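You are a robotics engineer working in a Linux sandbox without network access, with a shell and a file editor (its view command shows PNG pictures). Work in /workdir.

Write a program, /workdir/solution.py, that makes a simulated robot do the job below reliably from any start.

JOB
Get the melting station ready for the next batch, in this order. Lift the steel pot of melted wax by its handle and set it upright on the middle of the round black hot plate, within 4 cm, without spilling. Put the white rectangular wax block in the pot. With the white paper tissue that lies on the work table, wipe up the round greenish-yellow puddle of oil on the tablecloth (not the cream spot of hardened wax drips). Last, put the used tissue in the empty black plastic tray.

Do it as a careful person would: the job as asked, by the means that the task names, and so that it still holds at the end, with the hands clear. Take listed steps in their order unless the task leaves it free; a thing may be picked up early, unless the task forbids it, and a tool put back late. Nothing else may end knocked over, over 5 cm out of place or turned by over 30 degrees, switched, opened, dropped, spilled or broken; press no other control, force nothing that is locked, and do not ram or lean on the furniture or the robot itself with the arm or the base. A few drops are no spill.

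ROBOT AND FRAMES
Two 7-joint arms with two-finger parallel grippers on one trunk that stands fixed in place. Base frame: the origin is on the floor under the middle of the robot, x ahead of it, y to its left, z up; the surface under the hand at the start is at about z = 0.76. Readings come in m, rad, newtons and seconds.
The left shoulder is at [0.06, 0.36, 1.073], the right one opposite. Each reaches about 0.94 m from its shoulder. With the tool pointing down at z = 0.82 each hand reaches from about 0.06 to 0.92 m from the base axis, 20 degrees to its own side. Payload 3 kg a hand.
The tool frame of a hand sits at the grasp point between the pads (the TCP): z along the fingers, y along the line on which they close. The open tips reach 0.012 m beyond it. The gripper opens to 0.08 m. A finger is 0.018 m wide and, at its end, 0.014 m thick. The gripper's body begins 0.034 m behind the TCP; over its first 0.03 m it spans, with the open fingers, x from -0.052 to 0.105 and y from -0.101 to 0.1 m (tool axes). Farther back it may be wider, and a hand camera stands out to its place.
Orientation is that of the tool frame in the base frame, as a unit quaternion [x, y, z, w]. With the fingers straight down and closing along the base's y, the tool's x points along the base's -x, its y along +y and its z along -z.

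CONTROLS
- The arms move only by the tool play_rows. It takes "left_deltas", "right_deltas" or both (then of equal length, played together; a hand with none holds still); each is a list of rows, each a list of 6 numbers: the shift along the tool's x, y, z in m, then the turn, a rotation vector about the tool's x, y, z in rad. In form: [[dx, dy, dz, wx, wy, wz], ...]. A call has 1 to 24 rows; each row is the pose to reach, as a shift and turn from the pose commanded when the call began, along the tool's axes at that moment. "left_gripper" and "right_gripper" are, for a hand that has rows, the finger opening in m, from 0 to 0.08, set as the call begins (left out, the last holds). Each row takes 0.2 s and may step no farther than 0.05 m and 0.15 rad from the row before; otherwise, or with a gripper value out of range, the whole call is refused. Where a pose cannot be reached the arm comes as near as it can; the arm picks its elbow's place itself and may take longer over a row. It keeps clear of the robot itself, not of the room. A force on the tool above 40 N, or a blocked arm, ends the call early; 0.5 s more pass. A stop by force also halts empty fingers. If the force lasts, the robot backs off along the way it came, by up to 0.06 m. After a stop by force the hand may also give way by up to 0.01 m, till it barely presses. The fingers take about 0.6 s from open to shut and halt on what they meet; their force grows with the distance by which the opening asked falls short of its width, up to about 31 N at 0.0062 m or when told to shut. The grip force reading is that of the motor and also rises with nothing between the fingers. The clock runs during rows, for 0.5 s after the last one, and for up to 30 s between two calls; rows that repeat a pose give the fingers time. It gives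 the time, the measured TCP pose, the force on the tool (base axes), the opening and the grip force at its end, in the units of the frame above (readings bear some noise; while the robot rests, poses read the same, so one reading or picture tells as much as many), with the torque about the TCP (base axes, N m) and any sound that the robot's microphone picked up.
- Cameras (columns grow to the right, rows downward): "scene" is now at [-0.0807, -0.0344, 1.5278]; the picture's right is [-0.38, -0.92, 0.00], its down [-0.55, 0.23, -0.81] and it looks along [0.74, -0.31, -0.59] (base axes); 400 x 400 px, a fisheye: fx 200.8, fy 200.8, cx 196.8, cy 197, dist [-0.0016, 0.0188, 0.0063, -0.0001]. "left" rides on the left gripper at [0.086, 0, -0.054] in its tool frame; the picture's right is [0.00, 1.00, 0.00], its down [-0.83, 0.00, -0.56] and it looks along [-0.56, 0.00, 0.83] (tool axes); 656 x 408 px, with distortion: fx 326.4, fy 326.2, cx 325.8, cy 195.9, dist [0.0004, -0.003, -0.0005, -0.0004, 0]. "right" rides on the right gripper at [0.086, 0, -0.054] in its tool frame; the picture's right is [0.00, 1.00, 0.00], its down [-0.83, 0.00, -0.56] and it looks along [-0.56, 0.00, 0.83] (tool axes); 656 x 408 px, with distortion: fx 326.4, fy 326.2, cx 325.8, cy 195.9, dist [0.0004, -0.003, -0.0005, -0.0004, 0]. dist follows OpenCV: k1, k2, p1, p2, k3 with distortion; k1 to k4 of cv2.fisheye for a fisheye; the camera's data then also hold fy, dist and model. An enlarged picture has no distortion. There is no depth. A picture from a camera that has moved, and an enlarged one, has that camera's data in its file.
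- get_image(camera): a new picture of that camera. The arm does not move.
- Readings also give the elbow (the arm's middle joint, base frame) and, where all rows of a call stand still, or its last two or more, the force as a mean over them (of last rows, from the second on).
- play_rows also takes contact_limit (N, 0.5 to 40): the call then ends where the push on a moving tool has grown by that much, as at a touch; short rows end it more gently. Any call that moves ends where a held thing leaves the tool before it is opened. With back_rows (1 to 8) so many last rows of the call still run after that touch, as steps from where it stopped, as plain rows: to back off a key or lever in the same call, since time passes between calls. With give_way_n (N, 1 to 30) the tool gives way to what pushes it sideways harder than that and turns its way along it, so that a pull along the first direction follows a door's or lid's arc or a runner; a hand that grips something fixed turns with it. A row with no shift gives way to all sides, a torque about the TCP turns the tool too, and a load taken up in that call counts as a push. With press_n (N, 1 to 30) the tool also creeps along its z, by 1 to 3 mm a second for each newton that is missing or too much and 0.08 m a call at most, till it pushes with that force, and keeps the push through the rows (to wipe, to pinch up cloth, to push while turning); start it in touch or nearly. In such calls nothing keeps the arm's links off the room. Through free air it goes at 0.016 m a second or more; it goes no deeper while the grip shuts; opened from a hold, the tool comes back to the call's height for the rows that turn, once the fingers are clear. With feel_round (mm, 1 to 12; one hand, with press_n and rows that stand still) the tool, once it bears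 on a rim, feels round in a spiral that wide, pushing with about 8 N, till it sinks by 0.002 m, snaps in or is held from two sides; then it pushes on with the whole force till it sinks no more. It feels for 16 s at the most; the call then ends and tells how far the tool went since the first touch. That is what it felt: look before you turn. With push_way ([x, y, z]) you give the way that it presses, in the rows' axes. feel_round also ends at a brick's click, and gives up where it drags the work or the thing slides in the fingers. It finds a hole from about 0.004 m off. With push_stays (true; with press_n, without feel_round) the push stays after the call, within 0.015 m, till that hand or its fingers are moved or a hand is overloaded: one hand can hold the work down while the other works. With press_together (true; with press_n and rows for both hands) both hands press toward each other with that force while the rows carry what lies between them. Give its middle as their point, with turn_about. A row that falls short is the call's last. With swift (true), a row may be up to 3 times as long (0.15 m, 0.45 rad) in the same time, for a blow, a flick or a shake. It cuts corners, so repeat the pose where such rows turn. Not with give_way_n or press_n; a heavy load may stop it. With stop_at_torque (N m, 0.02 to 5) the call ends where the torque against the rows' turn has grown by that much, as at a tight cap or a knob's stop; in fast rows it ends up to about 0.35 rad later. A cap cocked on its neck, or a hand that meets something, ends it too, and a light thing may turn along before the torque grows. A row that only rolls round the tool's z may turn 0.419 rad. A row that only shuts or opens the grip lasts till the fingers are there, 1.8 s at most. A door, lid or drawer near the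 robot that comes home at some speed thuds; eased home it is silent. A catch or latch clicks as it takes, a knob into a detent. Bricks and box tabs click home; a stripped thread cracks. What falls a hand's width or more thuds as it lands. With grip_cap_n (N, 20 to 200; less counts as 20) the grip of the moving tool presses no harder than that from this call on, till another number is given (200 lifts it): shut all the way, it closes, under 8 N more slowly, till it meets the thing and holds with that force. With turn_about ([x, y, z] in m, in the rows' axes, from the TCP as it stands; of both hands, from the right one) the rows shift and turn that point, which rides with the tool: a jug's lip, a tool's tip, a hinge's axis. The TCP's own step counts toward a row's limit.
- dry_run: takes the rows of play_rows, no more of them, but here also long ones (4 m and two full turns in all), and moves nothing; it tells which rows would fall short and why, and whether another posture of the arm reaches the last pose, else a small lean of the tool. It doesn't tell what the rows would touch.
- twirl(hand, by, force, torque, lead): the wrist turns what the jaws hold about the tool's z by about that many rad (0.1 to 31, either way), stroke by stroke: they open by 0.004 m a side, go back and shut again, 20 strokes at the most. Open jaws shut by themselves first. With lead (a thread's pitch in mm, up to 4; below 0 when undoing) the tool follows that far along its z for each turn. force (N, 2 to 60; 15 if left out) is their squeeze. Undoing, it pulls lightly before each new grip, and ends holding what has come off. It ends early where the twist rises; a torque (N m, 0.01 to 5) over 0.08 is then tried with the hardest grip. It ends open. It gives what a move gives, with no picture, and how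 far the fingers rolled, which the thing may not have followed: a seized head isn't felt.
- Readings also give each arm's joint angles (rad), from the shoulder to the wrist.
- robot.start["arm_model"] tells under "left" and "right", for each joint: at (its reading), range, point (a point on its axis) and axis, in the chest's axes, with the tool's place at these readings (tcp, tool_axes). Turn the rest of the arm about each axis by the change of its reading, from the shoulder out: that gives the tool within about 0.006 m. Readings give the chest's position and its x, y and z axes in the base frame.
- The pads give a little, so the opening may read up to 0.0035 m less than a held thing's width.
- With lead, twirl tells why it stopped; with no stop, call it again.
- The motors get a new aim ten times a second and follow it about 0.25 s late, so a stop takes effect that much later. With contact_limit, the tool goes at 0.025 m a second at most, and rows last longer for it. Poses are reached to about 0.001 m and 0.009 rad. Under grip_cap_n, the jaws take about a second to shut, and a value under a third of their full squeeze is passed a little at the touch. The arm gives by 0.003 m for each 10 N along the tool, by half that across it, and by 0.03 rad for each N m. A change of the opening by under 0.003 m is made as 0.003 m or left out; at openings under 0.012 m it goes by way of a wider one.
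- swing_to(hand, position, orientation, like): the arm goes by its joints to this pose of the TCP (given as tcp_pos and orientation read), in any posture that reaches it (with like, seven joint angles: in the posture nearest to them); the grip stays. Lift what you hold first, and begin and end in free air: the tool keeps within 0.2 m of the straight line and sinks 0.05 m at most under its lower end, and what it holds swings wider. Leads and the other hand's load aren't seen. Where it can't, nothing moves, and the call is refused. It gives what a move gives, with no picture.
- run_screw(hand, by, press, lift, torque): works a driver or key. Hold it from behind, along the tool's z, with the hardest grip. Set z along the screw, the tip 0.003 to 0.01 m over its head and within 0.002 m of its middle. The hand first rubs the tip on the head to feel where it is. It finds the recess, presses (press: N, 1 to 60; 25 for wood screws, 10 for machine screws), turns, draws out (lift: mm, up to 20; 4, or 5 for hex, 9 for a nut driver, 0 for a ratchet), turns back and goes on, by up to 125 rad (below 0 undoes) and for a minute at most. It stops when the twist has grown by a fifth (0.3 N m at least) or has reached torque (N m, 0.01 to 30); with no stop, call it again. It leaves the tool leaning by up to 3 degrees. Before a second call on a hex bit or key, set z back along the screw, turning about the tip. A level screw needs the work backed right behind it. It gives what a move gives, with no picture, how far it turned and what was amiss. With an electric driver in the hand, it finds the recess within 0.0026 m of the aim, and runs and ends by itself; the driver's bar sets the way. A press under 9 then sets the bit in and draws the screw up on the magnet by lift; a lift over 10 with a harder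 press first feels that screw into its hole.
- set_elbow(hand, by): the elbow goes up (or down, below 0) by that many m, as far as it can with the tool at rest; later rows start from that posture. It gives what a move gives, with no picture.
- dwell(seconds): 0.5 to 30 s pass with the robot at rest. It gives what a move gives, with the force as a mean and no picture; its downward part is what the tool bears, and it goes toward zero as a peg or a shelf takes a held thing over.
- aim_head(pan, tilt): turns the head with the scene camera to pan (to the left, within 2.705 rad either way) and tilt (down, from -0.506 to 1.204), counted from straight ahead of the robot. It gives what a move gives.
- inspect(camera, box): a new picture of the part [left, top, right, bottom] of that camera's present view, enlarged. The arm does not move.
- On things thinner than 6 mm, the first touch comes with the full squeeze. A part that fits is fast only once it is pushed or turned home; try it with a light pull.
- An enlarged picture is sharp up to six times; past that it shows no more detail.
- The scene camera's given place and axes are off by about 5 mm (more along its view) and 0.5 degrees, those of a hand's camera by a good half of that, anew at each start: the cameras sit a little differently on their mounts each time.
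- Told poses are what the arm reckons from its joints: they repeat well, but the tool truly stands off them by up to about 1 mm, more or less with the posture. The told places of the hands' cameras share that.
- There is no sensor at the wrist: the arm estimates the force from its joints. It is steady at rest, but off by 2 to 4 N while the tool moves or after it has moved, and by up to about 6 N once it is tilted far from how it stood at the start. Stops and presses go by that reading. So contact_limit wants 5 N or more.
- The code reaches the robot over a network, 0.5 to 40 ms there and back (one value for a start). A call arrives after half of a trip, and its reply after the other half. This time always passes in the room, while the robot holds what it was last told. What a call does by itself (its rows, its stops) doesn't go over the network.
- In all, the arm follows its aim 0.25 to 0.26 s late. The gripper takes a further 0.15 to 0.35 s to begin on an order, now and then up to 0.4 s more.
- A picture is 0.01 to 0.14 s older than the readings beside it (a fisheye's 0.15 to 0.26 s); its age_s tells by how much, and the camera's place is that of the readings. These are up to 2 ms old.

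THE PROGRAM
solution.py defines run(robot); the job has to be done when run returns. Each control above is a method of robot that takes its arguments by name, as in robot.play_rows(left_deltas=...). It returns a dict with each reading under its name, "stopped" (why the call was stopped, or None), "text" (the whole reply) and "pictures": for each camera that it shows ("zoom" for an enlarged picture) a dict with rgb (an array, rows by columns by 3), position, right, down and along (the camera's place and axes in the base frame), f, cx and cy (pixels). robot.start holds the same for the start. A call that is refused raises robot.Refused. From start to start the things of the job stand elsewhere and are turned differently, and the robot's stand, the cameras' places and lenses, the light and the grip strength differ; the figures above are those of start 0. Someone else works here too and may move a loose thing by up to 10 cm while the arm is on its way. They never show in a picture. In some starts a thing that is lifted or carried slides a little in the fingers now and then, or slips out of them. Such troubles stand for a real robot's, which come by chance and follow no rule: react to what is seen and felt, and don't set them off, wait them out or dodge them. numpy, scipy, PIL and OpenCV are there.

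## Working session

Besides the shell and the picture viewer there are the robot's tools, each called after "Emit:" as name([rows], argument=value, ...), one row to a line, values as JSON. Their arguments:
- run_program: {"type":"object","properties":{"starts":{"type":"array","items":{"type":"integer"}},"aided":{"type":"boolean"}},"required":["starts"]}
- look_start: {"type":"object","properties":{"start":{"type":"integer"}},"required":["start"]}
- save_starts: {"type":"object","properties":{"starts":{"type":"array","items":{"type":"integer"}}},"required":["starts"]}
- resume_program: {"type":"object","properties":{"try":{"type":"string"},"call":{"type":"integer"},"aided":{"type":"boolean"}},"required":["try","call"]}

Start 0 reads:
time_s: 0.0
left_tcp_pos: [0.5979, 0.1824, 1.104]
left_orientation: [0.001, 1.0, 0.0, -0.001]
left_contact_force: [0.0, 0.0, 0.0]
left_moment: [0.0, 0.0, 0.0]
left_width: 0.08
left_grasp_force: 0.0
left_joint angles: [0.223, 0.033, 0.096, 1.941, -0.003, 1.168, 0.319]
left_elbow: [0.149, 0.3319, 1.386]
right_tcp_pos: [0.4585, -0.231, 1.0708]
right_orientation: [0.0, 1.0, -0.001, 0.0]
right_contact_force: [0.0, 0.0, 0.0]
right_moment: [0.0, 0.0, 0.0]
right_width: 0.08
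right_grasp_force: 0.1
right_joint angles: [0.185, -0.391, 0.12, 2.478, 0.052, 1.054, 0.271]
right_elbow: [0.014, -0.3591, 1.396]
chest position: [-0.0001, -0.0001, 1.0731]
chest axes: [[1.0, -0.0002, 0.0], [0.0002, 1.0, 0.0], [0.0, 0.0, 1.0]]
head pan, tilt: [-0.393, 0.634]
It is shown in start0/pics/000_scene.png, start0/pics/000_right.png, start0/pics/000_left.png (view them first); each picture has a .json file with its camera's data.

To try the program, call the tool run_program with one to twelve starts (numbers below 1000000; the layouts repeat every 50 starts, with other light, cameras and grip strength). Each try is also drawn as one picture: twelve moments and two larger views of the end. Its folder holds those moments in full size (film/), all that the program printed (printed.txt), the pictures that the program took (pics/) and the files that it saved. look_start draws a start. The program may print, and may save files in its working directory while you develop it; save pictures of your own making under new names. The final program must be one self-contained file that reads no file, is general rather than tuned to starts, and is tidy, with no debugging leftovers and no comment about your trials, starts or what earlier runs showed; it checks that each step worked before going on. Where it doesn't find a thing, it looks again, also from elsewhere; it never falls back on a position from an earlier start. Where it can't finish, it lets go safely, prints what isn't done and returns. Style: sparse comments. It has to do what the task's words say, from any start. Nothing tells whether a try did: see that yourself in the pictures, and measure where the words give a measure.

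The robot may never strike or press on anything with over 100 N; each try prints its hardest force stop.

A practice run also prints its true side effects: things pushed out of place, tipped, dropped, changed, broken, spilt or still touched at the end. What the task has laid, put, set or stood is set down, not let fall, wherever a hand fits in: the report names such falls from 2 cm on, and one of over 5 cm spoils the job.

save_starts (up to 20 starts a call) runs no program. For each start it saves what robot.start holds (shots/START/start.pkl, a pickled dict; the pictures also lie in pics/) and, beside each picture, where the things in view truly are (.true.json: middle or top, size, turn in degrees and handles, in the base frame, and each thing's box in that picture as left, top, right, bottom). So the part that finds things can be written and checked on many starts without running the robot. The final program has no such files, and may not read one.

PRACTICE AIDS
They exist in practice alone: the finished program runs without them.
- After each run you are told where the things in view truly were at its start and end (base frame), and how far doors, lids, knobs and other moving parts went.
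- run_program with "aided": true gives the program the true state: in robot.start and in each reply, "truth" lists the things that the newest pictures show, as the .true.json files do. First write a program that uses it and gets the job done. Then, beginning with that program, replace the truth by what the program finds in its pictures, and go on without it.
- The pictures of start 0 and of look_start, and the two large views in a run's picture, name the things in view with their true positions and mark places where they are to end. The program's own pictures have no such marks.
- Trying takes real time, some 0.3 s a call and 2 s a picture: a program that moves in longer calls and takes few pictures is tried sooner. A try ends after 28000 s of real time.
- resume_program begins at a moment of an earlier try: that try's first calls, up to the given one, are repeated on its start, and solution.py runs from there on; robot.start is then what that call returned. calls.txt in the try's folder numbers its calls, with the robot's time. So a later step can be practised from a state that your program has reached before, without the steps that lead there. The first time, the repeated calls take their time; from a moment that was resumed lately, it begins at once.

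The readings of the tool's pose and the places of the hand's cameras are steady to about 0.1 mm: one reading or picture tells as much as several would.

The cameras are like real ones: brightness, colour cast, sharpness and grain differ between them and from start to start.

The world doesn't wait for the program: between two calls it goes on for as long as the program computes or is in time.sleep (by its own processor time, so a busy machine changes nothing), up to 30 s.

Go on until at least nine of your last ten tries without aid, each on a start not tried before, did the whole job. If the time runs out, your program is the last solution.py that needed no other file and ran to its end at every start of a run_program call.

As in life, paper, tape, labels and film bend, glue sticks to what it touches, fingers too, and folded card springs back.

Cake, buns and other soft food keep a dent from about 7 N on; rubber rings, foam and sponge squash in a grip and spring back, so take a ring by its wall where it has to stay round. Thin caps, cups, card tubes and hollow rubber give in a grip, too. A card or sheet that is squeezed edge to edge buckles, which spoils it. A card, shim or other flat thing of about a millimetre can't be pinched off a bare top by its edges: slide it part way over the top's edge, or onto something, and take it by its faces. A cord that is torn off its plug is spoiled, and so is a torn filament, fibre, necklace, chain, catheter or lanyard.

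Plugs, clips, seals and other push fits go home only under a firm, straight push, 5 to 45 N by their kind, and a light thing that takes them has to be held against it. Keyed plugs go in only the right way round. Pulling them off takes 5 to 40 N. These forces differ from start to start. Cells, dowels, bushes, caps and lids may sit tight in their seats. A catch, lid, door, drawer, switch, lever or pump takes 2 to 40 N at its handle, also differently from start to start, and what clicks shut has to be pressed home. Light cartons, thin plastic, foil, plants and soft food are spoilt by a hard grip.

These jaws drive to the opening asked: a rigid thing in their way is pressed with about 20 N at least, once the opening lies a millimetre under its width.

```bash
cd /workdir; ls -laR . | head -50; cat start0/pics/*.json; nproc; free -g; python3 -c "import cv2, scipy, numpy; print(cv2.__version__, scipy.__version__, numpy.__version__)"
```

```text
.:
total 16
drwxr-xr-x  4 agent agent 4096 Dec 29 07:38 .
drwxr-xr-x 22 root  root  4096 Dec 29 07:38 ..
drwxr-xr-x  2 agent agent 4096 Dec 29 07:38 pics
drwxr-xr-x  3 agent agent 4096 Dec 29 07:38 start0

./pics:
total 8
drwxr-xr-x 2 agent agent 4096 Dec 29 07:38 .
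drwxr-xr-x 4 agent agent 4096 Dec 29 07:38 ..

./start0:
total 12
drwxr-xr-x 3 agent agent 4096 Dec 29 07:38 .
drwxr-xr-x 4 agent agent 4096 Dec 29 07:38 ..
drwxr-xr-x 2 agent agent 4096 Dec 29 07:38 pics

./start0/pics:
total 1020
drwxr-xr-x 2 agent agent   4096 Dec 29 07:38 .
drwxr-xr-x 3 agent agent   4096 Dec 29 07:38 ..
-rw-r--r-- 1 agent agent    272 Jan  1  1970 000_left.json
-rw-r--r-- 1 agent agent 426102 Jan  1  1970 000_left.png
-rw-r--r-- 1 agent agent    277 Jan  1  1970 000_right.json
-rw-r--r-- 1 agent agent 368090 Jan  1  1970 000_right.png
-rw-r--r-- 1 agent agent    275 Jan  1  1970 000_scene.json
-rw-r--r-- 1 agent agent 222863 Jan  1  1970 000_scene.png
{"position": [0.5121, 0.182, 1.1586], "right": [0.0006, 1.0, 0.0004], "down": [0.828, -0.0008, 0.5607], "along": [0.5607, -0.0001, -0.828], "f": 326.4, "cx": 325.8, "cy": 195.9, "fy": 326.2, "dist": [0.0004, -0.003, -0.0005, -0.0004, 0], "model": "radial", "age_s": 0.038}{"position": [0.3723, -0.2297, 1.1253], "right": [-0.0001, 1.0, -0.0003], "down": [0.8279, 0.0003, 0.5609], "along": [0.5609, -0.0002, -0.8279], "f": 326.4, "cx": 325.8, "cy": 195.9, "fy": 326.2, "dist": [0.0004, -0.003, -0.0005, -0.0004, 0], "model": "radial", "age_s": 0.046}{"position": [-0.0807, -0.0344, 1.5278], "right": [-0.3822, -0.9241, 0.0], "down": [-0.547, 0.2262, -0.806], "along": [0.7448, -0.308, -0.5919], "f": 200.8, "cx": 196.8, "cy": 197.0, "fy": 200.8, "dist": [-0.0016, 0.0188, 0.0063, -0.0001], "model": "fisheye", "age_s": 0.205}2
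               total        used        free      shared  buff/cache   available
Mem:               3           0           3           0           0           3
Swap:              0           0           0
4.12.0 1.16.1 2.3.5
```

View /workdir/start0/pics/000_scene.png

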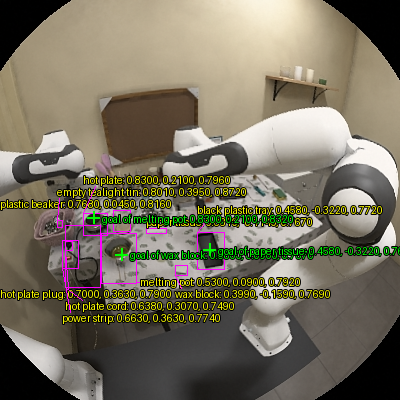

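View /workdir/start0/pics/000_right.png

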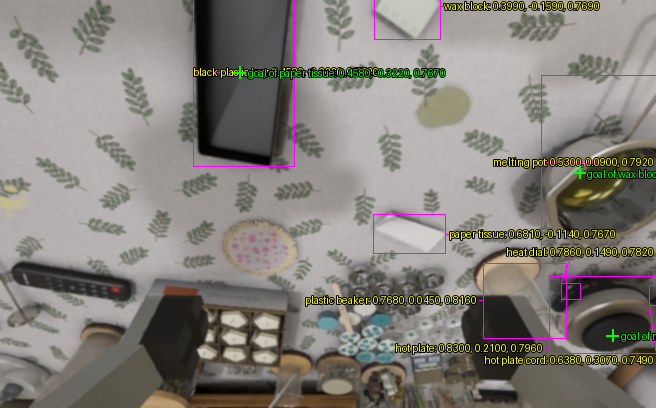

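View /workdir/start0/pics/000_left.png

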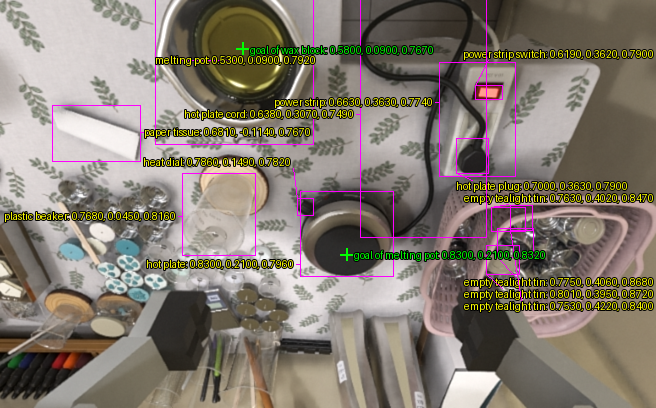

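Emit:
save_starts(starts=[0,1,2,3,4,5,6,7,8,9,10,11,12,13,14,15,16,17,18,19])

```text
shots/0: start.pkl, pics/000_scene.true.json, pics/000_right.true.json, pics/000_left.true.json
shots/1: start.pkl, pics/000_scene.true.json, pics/000_right.true.json, pics/000_left.true.json
shots/2: start.pkl, pics/000_scene.true.json, pics/000_right.true.json, pics/000_left.true.json
shots/3: start.pkl, pics/000_scene.true.json, pics/000_right.true.json, pics/000_left.true.json
shots/4: start.pkl, pics/000_scene.true.json, pics/000_right.true.json, pics/000_left.true.json
shots/5: start.pkl, pics/000_scene.true.json, pics/000_right.true.json, pics/000_left.true.json
shots/6: start.pkl, pics/000_scene.true.json, pics/000_right.true.json, pics/000_left.true.json
shots/7: start.pkl, pics/000_scene.true.json, pics/000_right.true.json, pics/000_left.true.json
shots/8: start.pkl, pics/000_scene.true.json, pics/000_right.true.json, pics/000_left.true.json
shots/9: start.pkl, pics/000_scene.true.json, pics/000_right.true.json, pics/000_left.true.json
shots/10: start.pkl, pics/000_scene.true.json, pics/000_right.true.json, pics/000_left.true.json
shots/11: start.pkl, pics/000_scene.true.json, pics/000_right.true.json, pics/000_left.true.json
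shots/12: start.pkl, pics/000_scene.true.json, pics/000_right.true.json, pics/000_left.true.json
shots/13: start.pkl, pics/000_scene.true.json, pics/000_right.true.json, pics/000_left.true.json
shots/14: start.pkl, pics/000_scene.true.json, pics/000_right.true.json, pics/000_left.true.json
shots/15: start.pkl, pics/000_scene.true.json, pics/000_right.true.json, pics/000_left.true.json
shots/16: start.pkl, pics/000_scene.true.json, pics/000_right.true.json, pics/000_left.true.json
shots/17: start.pkl, pics/000_scene.true.json, pics/000_right.true.json, pics/000_left.true.json
shots/18: start.pkl, pics/000_scene.true.json, pics/000_right.true.json, pics/000_left.true.json
shots/19: start.pkl, pics/000_scene.true.json, pics/000_right.true.json, pics/000_left.true.json
```

```bash
cd /workdir; ls -R shots/0; cat shots/0/pics/000_scene.true.json; echo; python3 -c "
import pickle
s=pickle.load(open('shots/0/start.pkl','rb'))
for k,v in s.items():
    if k=='pictures':
        for c,p in v.items():
            print(c,{a:(b.shape if hasattr(b,'shape') and a=='rgb' else b) for a,b in p.items()})
    else: print(k,':',v)
"
```

```text
shots/0:
pics
start.pkl

shots/0/pics:
000_left.json
000_left.png
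000_left.true.json
000_right.json
000_right.png
000_right.true.json
000_scene.json
000_scene.png
000_scene.true.json
{"time_s": 0.0, "things": [{"name": "melting pot", "centre": [0.53, 0.09, 0.792], "size": [0.124, 0.289, 0.065], "yaw": -90.0, "tilt": 0, "foot_top_z": [0.76, 0.825], "handles": [[0.445, 0.09, 0.819]], "box": [101, 233, 136, 283]}, {"name": "hot plate", "top": [0.83, 0.21, 0.832], "size": [0.08, 0.08], "yaw": -90.0}, {"name": "wax block", "centre": [0.399, -0.159, 0.769], "size": [0.05, 0.036, 0.018], "yaw": -121.0, "tilt": 0, "foot_top_z": [0.76, 0.778], "box": [175, 265, 187, 275]}, {"name": "paper tissue", "centre": [0.681, -0.114, 0.767], "corners": [[0.723, -0.083, 0.763], [0.681, -0.064, 0.766], [0.642, -0.148, 0.769], [0.678, -0.167, 0.76]], "top_z": 0.781, "own_corners": [[0.685, -0.064, 0.766], [0.681, -0.064, 0.766], [0.681, -0.064, 0.767], [0.685, -0.065, 0.767]], "lies_open": 0.29, "box": [146, 228, 166, 233]}, {"name": "black plastic tray", "centre": [0.458, -0.322, 0.772], "size": [0.2, 0.085, 0.024], "yaw": -11.0, "tilt": 0, "foot_top_z": [0.76, 0.784], "box": [197, 232, 224, 269]}, {"name": "power strip switch", "centre": [0.619, 0.362, 0.79], "handles": [[0.619, 0.362, 0.793]], "moves": "turns", "axis": [1.0, 0.0, 0.0], "pivot": [0.619, 0.363, 0.788], "now": 12.0, "shut_open": [-12.0, 12.0]}, {"name": "plastic beaker", "centre": [0.768, 0.045, 0.816], "size": [0.073, 0.071, 0.091], "yaw": -132.0, "tilt": 0, "foot_top_z": [0.771, 0.862], "box": [113, 210, 130, 231]}, {"name": "hot plate plug", "centre": [0.7, 0.363, 0.79], "size": [0.032, 0.033, 0.036], "yaw": -90.0, "tilt": 0, "foot_top_z": [0.772, 0.808], "box": [65, 241, 72, 250]}, {"name": "empty tealight tin", "centre": [0.775, 0.406, 0.868], "size": [0.038, 0.038, 0.014], "yaw": -93.0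, "tilt": 37, "foot_top_z": [0.846, 0.889]}, {"name": "empty tealight tin", "centre": [0.801, 0.395, 0.872], "size": [0.038, 0.038, 0.014], "yaw": -80.0, "tilt": 153, "foot_top_z": [0.857, 0.887], "box": [57, 220, 62, 227]}, {"name": "empty tealight tin", "centre": [0.763, 0.402, 0.847], "size": [0.038, 0.038, 0.014], "yaw": -74.0, "tilt": 130, "foot_top_z": [0.827, 0.866]}, {"name": "heat dial", "centre": [0.786, 0.149, 0.782], "handles": [[0.785, 0.148, 0.782]], "moves": "turns", "axis": [0.59, 0.81, 0.0], "pivot": [0.79, 0.155, 0.782], "now": 0.0, "shut_open": [0.0, 180.0]}, {"name": "hot plate cord", "centre": [0.638, 0.307, 0.749], "corners": [[0.842, 0.279, 0.778], [0.809, 0.327, 0.768], [0.541, 0.353, 0.684], [0.571, 0.226, 0.733]], "top_z": 0.803, "box": [65, 225, 100, 287]}, {"name": "power strip", "centre": [0.663, 0.363, 0.774], "size": [0.052, 0.14, 0.028], "yaw": -90.0, "tilt": 0, "foot_top_z": [0.76, 0.788], "box": [62, 240, 78, 268]}, {"name": "hot plate", "centre": [0.83, 0.21, 0.796], "size": [0.135, 0.135, 0.072], "yaw": -90.0, "tilt": 0, "foot_top_z": [0.76, 0.832], "box": [83, 213, 107, 235]}, {"name": "empty tealight tin", "centre": [0.753, 0.422, 0.84], "size": [0.038, 0.038, 0.014], "yaw": -91.0, "tilt": 165, "foot_top_z": [0.827, 0.853]}]}
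stopped : None
text : time_s: 0.0
left_tcp_pos: [0.5979, 0.1824, 1.104]
left_orientation: [0.001, 1.0, 0.0, -0.001]
left_contact_force: [0.0, 0.0, 0.0]
left_moment: [0.0, 0.0, 0.0]
left_width: 0.08
left_grasp_force: 0.0
left_joint angles: [0.223, 0.033, 0.096, 1.941, -0.003, 1.168, 0.319]
left_elbow: [0.149, 0.3319, 1.386]
right_tcp_pos: [0.4585, -0.231, 1.0708]
right_orientation: [0.0, 1.0, -0.001, 0.0]
right_contact_force: [0.0, 0.0, 0.0]
right_moment: [0.0, 0.0, 0.0]
right_width: 0.08
right_grasp_force: 0.1
right_joint angles: [0.185, -0.391, 0.12, 2.478, 0.052, 1.054, 0.271]
right_elbow: [0.014, -0.3591, 1.396]
chest position: [-0.0001, -0.0001, 1.0731]
chest axes: [[1.0, -0.0002, 0.0], [0.0002, 1.0, 0.0], [0.0, 0.0, 1.0]]
head pan, tilt: [-0.393, 0.634]
time_s : 0.0
left_tcp_pos : [0.5979, 0.1824, 1.104]
left_orientation : [0.001, 1.0, 0.0, -0.001]
left_contact_force : [0.0, 0.0, 0.0]
left_moment : [0.0, 0.0, 0.0]
left_width : 0.08
left_grasp_force : 0.0
left_joint angles : [0.223, 0.033, 0.096, 1.941, -0.003, 1.168, 0.319]
left_elbow : [0.149, 0.3319, 1.386]
right_tcp_pos : [0.4585, -0.231, 1.0708]
right_orientation : [0.0, 1.0, -0.001, 0.0]
right_contact_force : [0.0, 0.0, 0.0]
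right_moment : [0.0, 0.0, 0.0]
right_width : 0.08
right_grasp_force : 0.1
right_joint angles : [0.185, -0.391, 0.12, 2.478, 0.052, 1.054, 0.271]
right_elbow : [0.014, -0.3591, 1.396]
chest position : [-0.0001, -0.0001, 1.0731]
chest axes : [[1.0, -0.0002, 0.0], [0.0002, 1.0, 0.0], [0.0, 0.0, 1.0]]
head pan, tilt : [-0.393, 0.634]
scene {'position': array([-0.0807, -0.0344,  1.5278]), 'right': array([-0.3822, -0.9241,  0.    ]), 'down': array([-0.547 ,  0.2262, -0.806 ]), 'along': array([ 0.7448, -0.308 , -0.5919]), 'f': 200.8, 'cx': 196.8, 'cy': 197.0, 'fy': 200.8, 'dist': array([-0.0016,  0.0188,  0.0063, -0.0001]), 'model': 'fisheye', 'age_s': 0.205, 'rgb': (400, 400, 3)}
right {'position': array([ 0.3723, -0.2297,  1.1253]), 'right': array([-1.e-04,  1.e+00, -3.e-04]), 'down': array([8.279e-01, 3.000e-04, 5.609e-01]), 'along': array([ 5.609e-01, -2.000e-04, -8.279e-01]), 'f': 326.4, 'cx': 325.8, 'cy': 195.9, 'fy': 326.2, 'dist': array([ 0.0004, -0.003 , -0.0005, -0.0004,  0.    ]), 'model': 'radial', 'age_s': 0.046, 'rgb': (408, 656, 3)}
left {'position': array([0.5121, 0.182 , 1.1586]), 'right': array([6.e-04, 1.e+00, 4.e-04]), 'down': array([ 8.280e-01, -8.000e-04,  5.607e-01]), 'along': array([ 5.607e-01, -1.000e-04, -8.280e-01]), 'f': 326.4, 'cx': 325.8, 'cy': 195.9, 'fy': 326.2, 'dist': array([ 0.0004, -0.003 , -0.0005, -0.0004,  0.    ]), 'model': 'radial', 'age_s': 0.038, 'rgb': (408, 656, 3)}
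arm_model : {'left': {'at': [0.22305, 0.03386, 0.09634, 1.94063, -0.00279, 1.16815, 0.31974], 'range': [[-2.86234, 2.86234], [-1.72788, 1.72788], [-2.86234, 2.86234], [0.10472, 3.03687], [-2.86234, 2.86234], [-0.57596, 3.12414], [-3.64774, 2.07694]], 'point': [[0.06, 0.36, 0.0], [0.06, 0.36, 0.0], [0.0704, 0.3576, 0.3158], [0.1487, 0.3317, 0.313], [0.5147, 0.2105, 0.2381], [0.5147, 0.2105, 0.2381], [0.5981, 0.1827, 0.131]], 'axis': [[0.0, 0.0, -1.0], [0.2212, 0.9752, 0.0], [-0.033, 0.0075, -0.9994], [0.314, 0.9494, -0.0033], [-0.8728, 0.29, 0.3927], [0.315, 0.9491, -0.0007], [0.0012, 0.0003, 1.0]], 'slides': [False, False, False, False, False, False, False], 'tcp': [0.598, 0.1827, 0.031], 'tool_axes': [[-1.0, 0.0007, 0.0012], [0.0007, 1.0, -0.0004], [-0.0012, -0.0003, -1.0]]}, 'right': {'at': [0.18588, -0.39078, 0.12025, 2.47749, 0.05184, 1.05383, 0.27122], 'range': [[-2.86234, 2.86234], [-1.72788, 1.72788], [-2.86234, 2.86234], [0.10472, 3.03687], [-2.86234, 2.86234], [-0.57596, 3.12414], [-3.64774, 2.07694]], 'point': [[0.06, -0.36, 0.0], [0.06, -0.36, 0.0], [-0.0583, -0.3822, 0.2922], [0.0143, -0.3585, 0.3234], [0.3739, -0.2541, 0.2048], [0.3739, -0.2541, 0.2048], [0.4586, -0.2306, 0.0978]], 'axis': [[0.0, 0.0, 1.0], [-0.1847, 0.9828, 0.0], [-0.3743, -0.0704, 0.9246], [-0.2925, 0.9552, -0.0457], [0.8371, 0.2326, -0.4951], [-0.2681, 0.9634, -0.0007], [-0.0008, -0.0009, -1.0]], 'slides': [False, False, False, False, False, False, False], 'tcp': [0.4585, -0.2307, -0.0022], 'tool_axes': [[-1.0, -0.0002, 0.0008], [-0.0002, 1.0, -0.0009], [-0.0008, -0.0009, -1.0]]}}
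```

Emit:
save_starts(starts=[20,21,22,23,24,25,26,27,28,29])

```text
shots/20: start.pkl, pics/000_scene.true.json, pics/000_right.true.json, pics/000_left.true.json
shots/21: start.pkl, pics/000_scene.true.json, pics/000_right.true.json, pics/000_left.true.json
shots/22: start.pkl, pics/000_scene.true.json, pics/000_right.true.json, pics/000_left.true.json
shots/23: start.pkl, pics/000_scene.true.json, pics/000_right.true.json, pics/000_left.true.json
shots/24: start.pkl, pics/000_scene.true.json, pics/000_right.true.json, pics/000_left.true.json
shots/25: start.pkl, pics/000_scene.true.json, pics/000_right.true.json, pics/000_left.true.json
shots/26: start.pkl, pics/000_scene.true.json, pics/000_right.true.json, pics/000_left.true.json
shots/27: start.pkl, pics/000_scene.true.json, pics/000_right.true.json, pics/000_left.true.json
shots/28: start.pkl, pics/000_scene.true.json, pics/000_right.true.json, pics/000_left.true.json
shots/29: start.pkl, pics/000_scene.true.json, pics/000_right.true.json, pics/000_left.true.json
```

```bash
cd /workdir; mkdir -p dev; cat > dev/summ.py <<'E'
import json,pickle,glob,numpy as np
for s in range(30):
    st=pickle.load(open(f'shots/{s}/start.pkl','rb'))
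    T={}
    for c in ['scene','left','right']:
        for t in json.load(open(f'shots/{s}/pics/000_{c}.true.json'))['things']:
            n=t['name']+('_top' if 'top' in t else '')
            T.setdefault(n,t)
    print('==',s,'L',st['left_tcp_pos'],'R',st['right_tcp_pos'],st['head pan, tilt'], st['chest position'])
    for n in ['melting pot','hot plate_top','wax block','paper tissue','black plastic tray','plastic beaker','power strip']:
        t=T.get(n)
        if t is None: print('   ',n,None);continue
        print('   ',n,{k:v for k,v in t.items() if k in('centre','top','size','yaw','handles','top_z','lies_open')})
    print('    other',[n for n in T if n not in ['melting pot','hot plate_top','wax block','paper tissue','black plastic tray','plastic beaker','power strip','hot plate','hot plate cord','hot plate plug','heat dial','power strip switch','empty tealight tin']])
E
python3 dev/summ.py | head -130
```

```text
== 0 L [0.5979, 0.1824, 1.104] R [0.4585, -0.231, 1.0708] [-0.393, 0.634] [-0.0001, -0.0001, 1.0731]
    melting pot {'centre': [0.53, 0.09, 0.792], 'size': [0.124, 0.289, 0.065], 'yaw': -90.0, 'handles': [[0.445, 0.09, 0.819]]}
    hot plate_top {'top': [0.83, 0.21, 0.832], 'size': [0.08, 0.08], 'yaw': -90.0}
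    wax block {'centre': [0.399, -0.159, 0.769], 'size': [0.05, 0.036, 0.018], 'yaw': -121.0}
    paper tissue {'centre': [0.681, -0.114, 0.767], 'top_z': 0.781, 'lies_open': 0.29}
    black plastic tray {'centre': [0.458, -0.322, 0.772], 'size': [0.2, 0.085, 0.024], 'yaw': -11.0}
    plastic beaker {'centre': [0.768, 0.045, 0.816], 'size': [0.073, 0.071, 0.091], 'yaw': -132.0}
    power strip {'centre': [0.663, 0.363, 0.774], 'size': [0.052, 0.14, 0.028], 'yaw': -90.0}
    other []
== 1 L [0.5621, 0.2017, 1.1159] R [0.5222, -0.3215, 1.0495] [0.188, 0.955] [-0.0001, -0.0001, 1.0729]
    melting pot {'centre': [0.58, 0.09, 0.792], 'size': [0.124, 0.289, 0.065], 'yaw': -90.0, 'handles': [[0.495, 0.09, 0.819]]}
    hot plate_top {'top': [0.88, 0.21, 0.832], 'size': [0.08, 0.08], 'yaw': -90.0}
    wax block {'centre': [0.454, -0.048, 0.769], 'size': [0.05, 0.036, 0.018], 'yaw': -36.0}
    paper tissue {'centre': [0.731, -0.113, 0.767], 'top_z': 0.781, 'lies_open': 0.29}
    black plastic tray {'centre': [0.555, -0.38, 0.772], 'size': [0.2, 0.085, 0.024], 'yaw': 62.0}
    plastic beaker {'centre': [0.818, 0.045, 0.816], 'size': [0.073, 0.071, 0.091], 'yaw': -132.0}
    power strip {'centre': [0.713, 0.363, 0.774], 'size': [0.052, 0.14, 0.028], 'yaw': -90.0}
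    other ['fringed coaster', 'wicked tealight tin']
== 2 L [0.461, 0.2808, 1.1443] R [0.5195, -0.2413, 1.121] [-0.195, 0.714] [0.0, 0.0001, 1.0731]
    melting pot {'centre': [0.499, 0.173, 0.792], 'size': [0.124, 0.289, 0.065], 'yaw': -99.0, 'handles': [[0.415, 0.187, 0.819]]}
    hot plate_top {'top': [0.83, 0.26, 0.832], 'size': [0.08, 0.08], 'yaw': -90.0}
    wax block {'centre': [0.607, -0.028, 0.769], 'size': [0.05, 0.036, 0.018], 'yaw': -134.0}
    paper tissue {'centre': [0.681, -0.064, 0.767], 'top_z': 0.781, 'lies_open': 0.29}
    black plastic tray {'centre': [0.47, -0.224, 0.772], 'size': [0.2, 0.085, 0.024], 'yaw': 158.0}
    plastic beaker None
    power strip {'centre': [0.663, 0.413, 0.774], 'size': [0.052, 0.14, 0.028], 'yaw': -90.0}
    other ['fringed coaster', 'wicked tealight tin']
== 3 L [0.6283, 0.2659, 1.1241] R [0.5178, -0.2168, 1.1375] [-0.232, 1.194] [0.0001, 0.0002, 1.073]
    melting pot {'centre': [0.48, 0.14, 0.792], 'size': [0.124, 0.289, 0.065], 'yaw': -90.0, 'handles': [[0.395, 0.14, 0.819]]}
    hot plate_top {'top': [0.78, 0.26, 0.832], 'size': [0.08, 0.08], 'yaw': -90.0}
    wax block {'centre': [0.308, -0.108, 0.769], 'size': [0.05, 0.036, 0.018], 'yaw': -88.0}
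    paper tissue {'centre': [0.631, -0.064, 0.767], 'top_z': 0.781, 'lies_open': 0.29}
    black plastic tray {'centre': [0.372, -0.319, 0.772], 'size': [0.2, 0.085, 0.024], 'yaw': -103.0}
    plastic beaker None
    power strip None
    other []
== 4 L [0.5969, 0.1637, 1.1258] R [0.478, -0.2582, 1.0742] [0.066, 1.121] [0.0001, -0.0001, 1.073]
    melting pot {'centre': [0.48, 0.09, 0.792], 'size': [0.124, 0.289, 0.065], 'yaw': -90.0, 'handles': [[0.395, 0.09, 0.819]]}
    hot plate_top {'top': [0.78, 0.21, 0.832], 'size': [0.08, 0.08], 'yaw': -90.0}
    wax block {'centre': [0.364, -0.042, 0.769], 'size': [0.05, 0.036, 0.018], 'yaw': 51.0}
    paper tissue {'centre': [0.631, -0.114, 0.767], 'top_z': 0.781, 'lies_open': 0.29}
    black plastic tray {'centre': [0.462, -0.357, 0.772], 'size': [0.2, 0.085, 0.024], 'yaw': -131.0}
    plastic beaker {'centre': [0.718, 0.045, 0.816], 'size': [0.073, 0.071, 0.091], 'yaw': -132.0}
    power strip None
    other ['fringed coaster', 'wood slice coaster']
== 5 L [0.5246, 0.1883, 1.1358] R [0.6314, -0.1967, 1.0586] [-0.4, 0.726] [-0.0, 0.0, 1.0732]
    melting pot {'centre': [0.53, 0.14, 0.792], 'size': [0.124, 0.289, 0.065], 'yaw': -90.0, 'handles': [[0.445, 0.14, 0.819]]}
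    hot plate_top {'top': [0.83, 0.26, 0.832], 'size': [0.08, 0.08], 'yaw': -90.0}
    wax block {'centre': [0.374, -0.042, 0.769], 'size': [0.05, 0.036, 0.018], 'yaw': -76.0}
    paper tissue {'centre': [0.681, -0.064, 0.767], 'top_z': 0.781, 'lies_open': 0.29}
    black plastic tray {'centre': [0.429, -0.385, 0.772], 'size': [0.2, 0.085, 0.024], 'yaw': -108.0}
    plastic beaker None
    power strip None
    other ['fringed coaster', 'wicked tealight tin', 'glass votive candle', 'wick holder stick', 'white tealight']
== 6 L [0.531, 0.2331, 1.1268] R [0.5393, -0.2411, 1.1091] [0.145, 0.934] [-0.0001, -0.0, 1.0729]
    melting pot {'centre': [0.48, 0.14, 0.792], 'size': [0.124, 0.289, 0.065], 'yaw': -90.0, 'handles': [[0.395, 0.14, 0.819]]}
    hot plate_top {'top': [0.78, 0.26, 0.832], 'size': [0.08, 0.08], 'yaw': -90.0}
    wax block {'centre': [0.332, -0.018, 0.769], 'size': [0.05, 0.036, 0.018], 'yaw': -48.0}
    paper tissue {'centre': [0.631, -0.064, 0.767], 'top_z': 0.781, 'lies_open': 0.29}
    black plastic tray {'centre': [0.469, -0.352, 0.772], 'size': [0.2, 0.085, 0.024], 'yaw': 39.0}
    plastic beaker {'centre': [0.718, 0.095, 0.816], 'size': [0.073, 0.071, 0.091], 'yaw': -132.0}
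    power strip {'centre': [0.613, 0.413, 0.774], 'size': [0.052, 0.14, 0.028], 'yaw': -90.0}
    other ['fringed coaster', 'wicked tealight tin']
== 7 L [0.6554, 0.1754, 1.0614] R [0.5666, -0.3711, 1.1281] [-0.463, 0.695] [-0.0, -0.0, 1.073]
    melting pot {'centre': [0.48, 0.04, 0.792], 'size': [0.124, 0.289, 0.065], 'yaw': -90.0, 'handles': [[0.395, 0.04, 0.819]]}
    hot plate_top {'top': [0.78, 0.16, 0.832], 'size': [0.08, 0.08], 'yaw': -90.0}
    wax block {'centre': [0.526, -0.077, 0.769], 'size': [0.05, 0.036, 0.018], 'yaw': 88.0}
    paper tissue {'centre': [0.631, -0.163, 0.767], 'top_z': 0.781, 'lies_open': 0.29}
    black plastic tray {'centre': [0.394, -0.326, 0.772], 'size': [0.2, 0.085, 0.024], 'yaw': 7.0}
    plastic beaker None
    power strip None
    other []
== 8 L [0.5257, 0.1122, 1.061] R [0.6296, -0.2929, 1.0579] [0.237, 1.122] [-0.0001, -0.0002, 1.0731]
    melting pot {'centre': [0.48, 0.04, 0.792], 'size': [0.124, 0.289, 0.065], 'yaw': -90.0, 'handles': [[0.395, 0.04, 0.819]]}
    hot plate_top {'top': [0.78, 0.16, 0.832], 'size': [0.08, 0.08], 'yaw': -90.0}
    wax block {'centre': [0.296, 0.043, 0.769], 'size': [0.05, 0.036, 0.018], 'yaw': 83.0}
    paper tissue {'centre': [0.631, -0.163, 0.767], 'top_z': 0.781, 'lies_open': 0.29}
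    black plastic tray {'centre': [0.351, -0.354, 0.772], 'size': [0.2, 0.085, 0.024], 'yaw': 6.0}
    plastic beaker {'centre': [0.718, -0.005, 0.816], 'size': [0.073, 0.071, 0.091], 'yaw': -132.0}
    power strip None
    other ['wicked tealight tin', 'fringed coaster', 'glass votive candle', 'wick holder stick', 'white tealight']
== 9 L [0.5902, 0.2302, 1.0566] R [0.5039, -0.21, 1.061] [0.059, 0.585] [0.0, 0.0001, 1.073]
    melting pot {'centre': [0.53, 0.09, 0.792], 'size': [0.124, 0.289, 0.065], 'yaw': -90.0, 'handles': [[0.445, 0.09, 0.819]]}
    hot plate_top {'top': [0.83, 0.21, 0.832], 'size': [0.08, 0.08], 'yaw': -90.0}
    wax block {'centre': [0.573, -0.024, 0.769], 'size': [0.05, 0.036, 0.018], 'yaw': -93.0}
    paper tissue {'centre': [0.681, -0.114, 0.767], 'top_z': 0.781, 'lies_open': 0.29}
    black plastic tray {'centre': [0.396, -0.292, 0.772], 'size': [0.2, 0.085, 0.024], 'yaw': -133.0}
    plastic beaker None
    power strip {'centre': [0.663, 0.363, 0.774], 'size': [0.052, 0.14, 0.028], 'yaw': -90.0}
    other []
== 10 L [0.5299, 0.1923, 1.0823] R [0.601, -0.3321, 1.1054] [-0.19, 1.075] [-0.0002, 0.0, 1.0729]
    melting pot {'centre': [0.53, 0.09, 0.792], 'size': [0.124, 0.289, 0.065], 'yaw': -90.0, 'handles': [[0.445, 0.09, 0.819]]}
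    hot plate_top {'top': [0.83, 0.21, 0.832], 'size': [0.08, 0.08], 'yaw': -90.0}
    wax block {'centre': [0.584, -0.053, 0.769], 'size': [0.05, 0.036, 0.018], 'yaw': 2.0}
    paper tissue {'centre': [0.681, -0.114, 0.767], 'top_z': 0.781, 'lies_open': 0.29}
    black plastic tray {'centre': [0.484, -0.404, 0.772], 'size': [0.2, 0.085, 0.024], 'yaw': 144.0}
    plastic beaker {'centre': [0.768, 0.045, 0.816], 'size': [0.073, 0.071, 0.091], 'yaw': -132.0}
    power strip {'centre': [0.663, 0.363, 0.774], 'size': [0.052, 0.14, 0.028], 'yaw': -90.0}
    other ['fringed coaster', 'glass votive candle']
== 11 L [0.4918, 0.2424, 1.0433] R [0.6371, -0.212, 1.1324] [-0.286, 0.689] [0.0002, 0.0002, 1.0729]
    melting pot {'centre': [0.48, 0.14, 0.792], 'size': [0.124, 0.289, 0.065], 'yaw': -90.0, 'handles': [[0.395, 0.14, 0.819]]}
    hot plate_top {'top': [0.78, 0.26, 0.832], 'size': [0.08, 0.08], 'yaw': -90.0}
    wax block {'centre': [0.322, -0.027, 0.769], 'size': [0.05, 0.036, 0.018], 'yaw': 81.0}
    paper tissue {'centre': [0.631, -0.064, 0.767], 'top_z': 0.781, 'lies_open': 0.29}
    black plastic tray {'centre': [0.378, -0.308, 0.772], 'size': [0.2, 0.085, 0.024], 'yaw': -171.0}
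    plastic beaker {'centre': [0.718, 0.095, 0.816], 'size': [0.073, 0.071, 0.091], 'yaw': -132.0}
    power strip {'centre': [0.613, 0.413, 0.774], 'size': [0.052, 0.14, 0.028], 'yaw': -90.0}
    other ['fringed coaster']
== 12 L [0.6104, 0.1481, 1.1264] R [0.5584, -0.2773, 1.0986] [-0.105, 1.058] [-0.0001, 0.0001, 1.073]
    melting pot {'centre': [0.437, 0.043, 0.792], 'size': [0.124, 0.289, 0.065], 'yaw': -88.0, 'handles': [[0.352, 0.04, 0.819]]}
    hot plate_top {'top': [0.78, 0.16, 0.832], 'size': [0.08, 0.08], 'yaw': -90.0}
    wax block {'centre': [0.3, -0.114, 0.769], 'size': [0.05, 0.036, 0.018], 'yaw': -127.0}
    paper tissue {'centre': [0.631, -0.163, 0.767], 'top_z': 0.781, 'lies_open': 0.29}
    black plastic tray {'centre': [0.514, -0.403, 0.772], 'size': [0.2, 0.085, 0.024], 'yaw': -74.0}
    plastic beaker {'centre': [0.718, -0.005, 0.816], 'size': [0.073, 0.071, 0.091], 'yaw': -132.0}
    power strip None
    other ['fringed coaster', 'wicked tealight tin']
== 13 L [0.4832, 0.1767, 1.1321] R [0.6131, -0.2608, 1.1] [0.016, 0.49] [0.0, 0.0001, 1.0728]
    melting pot {'centre': [0.53, 0.09, 0.792], 'size': [0.124, 0.289, 0.065], 'yaw': -90.0, 'handles': [[0.445, 0.09, 0.819]]}
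    hot plate_top {'top': [0.83, 0.21, 0.832], 'size': [0.08, 0.08], 'yaw': -90.0}
    wax block {'centre': [0.373, -0.176, 0.769], 'size': [0.05, 0.036, 0.018], 'yaw': -12.0}
    paper tissue {'centre': [0.681, -0.114, 0.767], 'top_z': 0.781, 'lies_open': 0.29}
    black plastic tray {'centre': [0.403, -0.368, 0.772], 'size': [0.2, 0.085, 0.024], 'yaw': -19.0}
    plastic beaker None
    power strip None
    other ['fringed coaster', 'wicked tealight tin', 'glass votive candle', 'wick holder stick', 'white tealight']
== 14 L [0.5368, 0.2118, 1.1146] R [0.5692, -0.292, 1.1391] [-0.431, 1.037] [-0.0001, 0.0, 1.073]
    melting pot {'centre': [0.516, 0.11, 0.792], 'size': [0.124, 0.289, 0.065], 'yaw': -79.0, 'handles': [[0.433, 0.093, 0.819]]}
    hot plate_top {'top': [0.83, 0.21, 0.832], 'size': [0.08, 0.08], 'yaw': -90.0}
    wax block {'centre': [0.568, -0.178, 0.769], 'size': [0.05, 0.036, 0.018], 'yaw': -31.0}
```

```bash
cd /workdir; cat > dev/mont.py <<'E'
import pickle,numpy as np,cv2,sys
def mont(ss,out):
    rows=[]
    for s in ss:
        st=pickle.load(open(f'shots/{s}/start.pkl','rb'))
        p=st['pictures']
        sc=cv2.resize(p['scene']['rgb'],(408,408))
        l=p['left']['rgb'][::-1,::-1]; r=p['right']['rgb'][::-1,::-1]
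        l=cv2.resize(l,(656,408)); r=cv2.resize(r,(656,408))
        rows.append(np.hstack([sc,l,r]))
    cv2.imwrite(out,np.vstack(rows)[:,:,::-1])
mont([int(a) for a in sys.argv[2:]],sys.argv[1])
E
python3 dev/mont.py dev/m0.png 0 1 2; python3 dev/mont.py dev/m1.png 3 4 5
```

```text
(no output)
```

View /workdir/dev/m0.png

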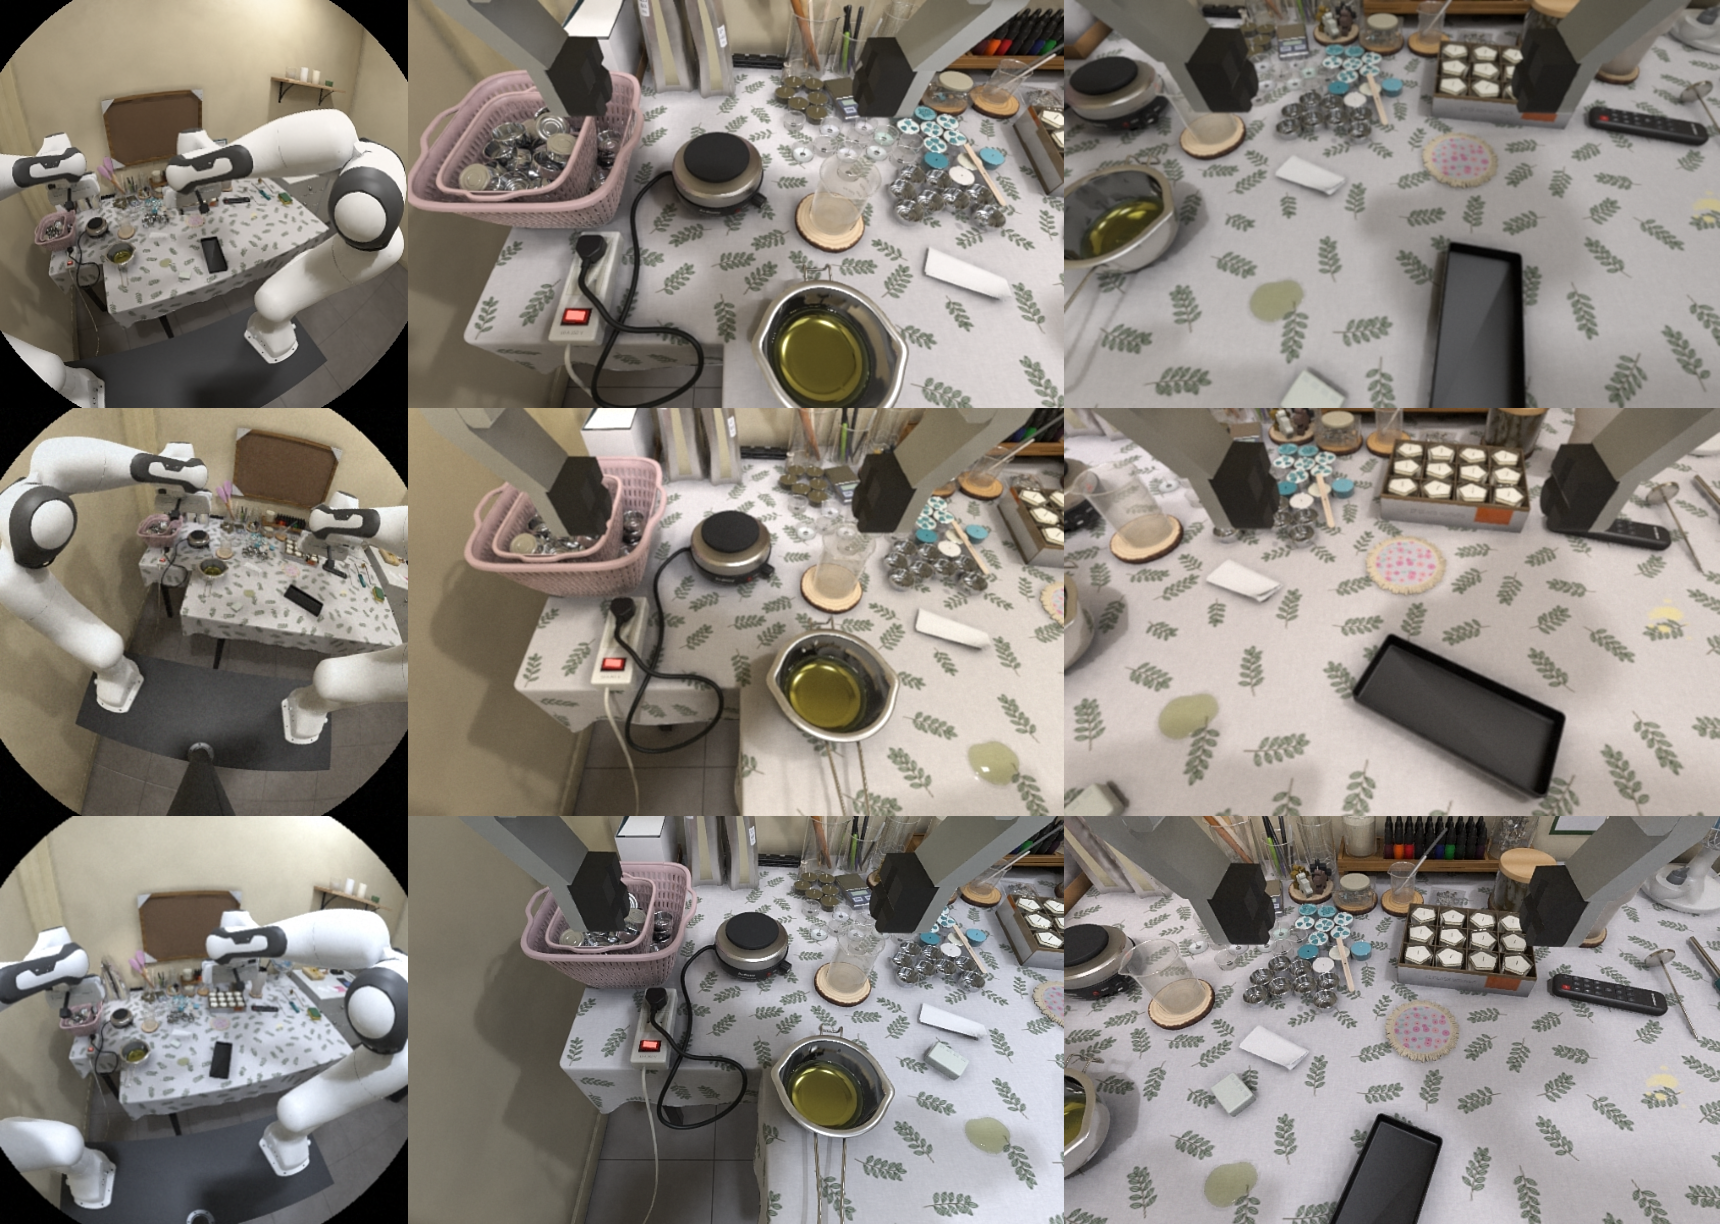

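```bash
cd /workdir; cat > dev/summ.py <<'E'
import json,pickle,glob,numpy as np
for s in range(30):
    st=pickle.load(open(f'shots/{s}/start.pkl','rb'))
    T={}
    for c in ['scene','left','right']:
        for t in json.load(open(f'shots/{s}/pics/000_{c}.true.json'))['things']:
            n=t['name']+('_top' if 'top' in t else '')
            T.setdefault(n,t)
    hp=np.array(T['hot plate_top']['top'][:2]); off=hp-[.83,.21]
    f=lambda n:(np.round(np.array(T[n]['centre'][:2])-off,3).tolist(),T[n].get('yaw')) if n in T else None
    print(s,np.round(off,2),'pot',f('melting pot'),'wax',f('wax block'),'tis',f('paper tissue')[0],'tray',f('black plastic tray'))
E
python3 dev/summ.py; python3 - <<'E'
import json
for c in ['left','right']:
  for t in json.load(open(f'/workdir/shots/1/pics/000_{c}.true.json'))['things']:
    if t['name'] in ('paper tissue','fringed coaster','wicked tealight tin') : print(t)
E
```

```text
0 [0. 0.] pot ([0.53, 0.09], -90.0) wax ([0.399, -0.159], -121.0) tis [0.681, -0.114] tray ([0.458, -0.322], -11.0)
1 [0.05 0.  ] pot ([0.53, 0.09], -90.0) wax ([0.404, -0.048], -36.0) tis [0.681, -0.113] tray ([0.505, -0.38], 62.0)
2 [0.   0.05] pot ([0.499, 0.123], -99.0) wax ([0.607, -0.078], -134.0) tis [0.681, -0.114] tray ([0.47, -0.274], 158.0)
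3 [-0.05  0.05] pot ([0.53, 0.09], -90.0) wax ([0.358, -0.158], -88.0) tis [0.681, -0.114] tray ([0.422, -0.369], -103.0)
4 [-0.05  0.  ] pot ([0.53, 0.09], -90.0) wax ([0.414, -0.042], 51.0) tis [0.681, -0.114] tray ([0.512, -0.357], -131.0)
5 [0.   0.05] pot ([0.53, 0.09], -90.0) wax ([0.374, -0.092], -76.0) tis [0.681, -0.114] tray ([0.429, -0.435], -108.0)
6 [-0.05  0.05] pot ([0.53, 0.09], -90.0) wax ([0.382, -0.068], -48.0) tis [0.681, -0.114] tray ([0.519, -0.402], 39.0)
7 [-0.05 -0.05] pot ([0.53, 0.09], -90.0) wax ([0.576, -0.027], 88.0) tis [0.681, -0.113] tray ([0.444, -0.276], 7.0)
8 [-0.05 -0.05] pot ([0.53, 0.09], -90.0) wax ([0.346, 0.093], 83.0) tis [0.681, -0.113] tray ([0.401, -0.304], 6.0)
9 [0. 0.] pot ([0.53, 0.09], -90.0) wax ([0.573, -0.024], -93.0) tis [0.681, -0.114] tray ([0.396, -0.292], -133.0)
10 [0. 0.] pot ([0.53, 0.09], -90.0) wax ([0.584, -0.053], 2.0) tis [0.681, -0.114] tray ([0.484, -0.404], 144.0)
11 [-0.05  0.05] pot ([0.53, 0.09], -90.0) wax ([0.372, -0.077], 81.0) tis [0.681, -0.114] tray ([0.428, -0.358], -171.0)
12 [-0.05 -0.05] pot ([0.487, 0.093], -88.0) wax ([0.35, -0.064], -127.0) tis [0.681, -0.113] tray ([0.564, -0.353], -74.0)
13 [0. 0.] pot ([0.53, 0.09], -90.0) wax ([0.373, -0.176], -12.0) tis [0.681, -0.114] tray ([0.403, -0.368], -19.0)
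14 [0. 0.] pot ([0.516, 0.11], -79.0) wax ([0.568, -0.178], -31.0) tis [0.681, -0.114] tray ([0.473, -0.392], -78.0)
15 [0.05 0.05] pot ([0.53, 0.09], -90.0) wax ([0.401, -0.076], -20.0) tis [0.681, -0.114] tray ([0.558, -0.327], -107.0)
16 [0. 0.] pot ([0.53, 0.09], -90.0) wax ([0.34, -0.172], -90.0) tis [0.681, -0.114] tray ([0.574, -0.484], -149.0)
17 [0.05 0.  ] pot ([0.53, 0.09], -90.0) wax ([0.392, -0.148], 92.0) tis [0.681, -0.114] tray ([0.551, -0.373], 105.0)
18 [0. 0.] pot ([0.53, 0.09], -90.0) wax ([0.365, -0.131], 140.0) tis [0.681, -0.113] tray ([0.451, -0.407], 166.0)
19 [0.   0.05] pot ([0.53, 0.09], -90.0) wax ([0.458, -0.01], -178.0) tis [0.681, -0.113] tray ([0.48, -0.446], 16.0)
20 [0.05 0.05] pot ([0.53, 0.09], -90.0) wax ([0.347, -0.21], -47.0) tis [0.681, -0.114] tray ([0.524, -0.434], 71.0)
21 [ 0.05 -0.05] pot ([0.53, 0.09], -90.0) wax ([0.373, -0.022], -136.0) tis [0.681, -0.113] tray ([0.402, -0.396], -132.0)
22 [0. 0.] pot ([0.53, 0.09], -90.0) wax ([0.431, -0.194], -13.0) tis [0.681, -0.114] tray ([0.485, -0.473], -30.0)
23 [0. 0.] pot ([0.495, 0.129], -88.0) wax ([0.398, -0.153], 49.0) tis [0.681, -0.113] tray ([0.464, -0.429], 104.0)
24 [0.05 0.05] pot ([0.529, 0.1], -90.0) wax ([0.604, -0.022], 83.0) tis [0.681, -0.113] tray ([0.514, -0.356], 34.0)
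25 [0.05 0.05] pot ([0.482, 0.136], -84.0) wax ([0.367, -0.178], -177.0) tis [0.681, -0.113] tray ([0.476, -0.431], -85.0)
26 [0.05 0.  ] pot ([0.503, 0.142], -92.0) wax ([0.409, -0.077], 23.0) tis [0.681, -0.113] tray ([0.516, -0.24], 11.0)
27 [0.05 0.05] pot ([0.537, 0.112], -90.0) wax ([0.597, -0.094], 108.0) tis [0.681, -0.114] tray ([0.554, -0.326], -179.0)
28 [-0.05 -0.05] pot ([0.53, 0.09], -90.0) wax ([0.383, -0.156], -45.0) tis [0.681, -0.113] tray ([0.488, -0.363], 152.0)
29 [0. 0.] pot ([0.53, 0.09], -90.0) wax ([0.401, -0.114], 91.0) tis [0.681, -0.114] tray ([0.624, -0.464], 2.0)
{'name': 'paper tissue', 'centre': [0.731, -0.113, 0.767], 'corners': [[0.773, -0.083, 0.763], [0.731, -0.064, 0.766], [0.692, -0.147, 0.769], [0.728, -0.167, 0.76]], 'top_z': 0.781, 'own_corners': [[0.735, -0.064, 0.766], [0.731, -0.064, 0.766], [0.731, -0.064, 0.767], [0.735, -0.064, 0.767]], 'lies_open': 0.29, 'box': [73, 165, 148, 208]}
{'name': 'fringed coaster', 'centre': [0.768, -0.334, 0.762], 'size': [0.114, 0.114, 0.004], 'yaw': -90.0, 'tilt': 0, 'foot_top_z': [0.76, 0.764], 'box': [-19, 179, 25, 235]}
{'name': 'wicked tealight tin', 'centre': [0.817, -0.181, 0.77], 'size': [0.038, 0.038, 0.021], 'yaw': 4.0, 'tilt': 0, 'foot_top_z': [0.76, 0.781], 'box': [76, 220, 106, 243]}
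{'name': 'paper tissue', 'centre': [0.731, -0.113, 0.767], 'corners': [[0.773, -0.083, 0.763], [0.731, -0.064, 0.766], [0.692, -0.147, 0.769], [0.728, -0.167, 0.76]], 'top_z': 0.781, 'own_corners': [[0.735, -0.064, 0.766], [0.731, -0.064, 0.766], [0.731, -0.064, 0.767], [0.735, -0.064, 0.767]], 'lies_open': 0.29, 'box': [437, 214, 514, 257]}
{'name': 'fringed coaster', 'centre': [0.768, -0.334, 0.762], 'size': [0.114, 0.114, 0.004], 'yaw': -90.0, 'tilt': 0, 'foot_top_z': [0.76, 0.764], 'box': [273, 220, 355, 280]}
{'name': 'wicked tealight tin', 'centre': [0.817, -0.181, 0.77], 'size': [0.038, 0.038, 0.021], 'yaw': 4.0, 'tilt': 0, 'foot_top_z': [0.76, 0.781], 'box': [404, 268, 432, 291]}
```

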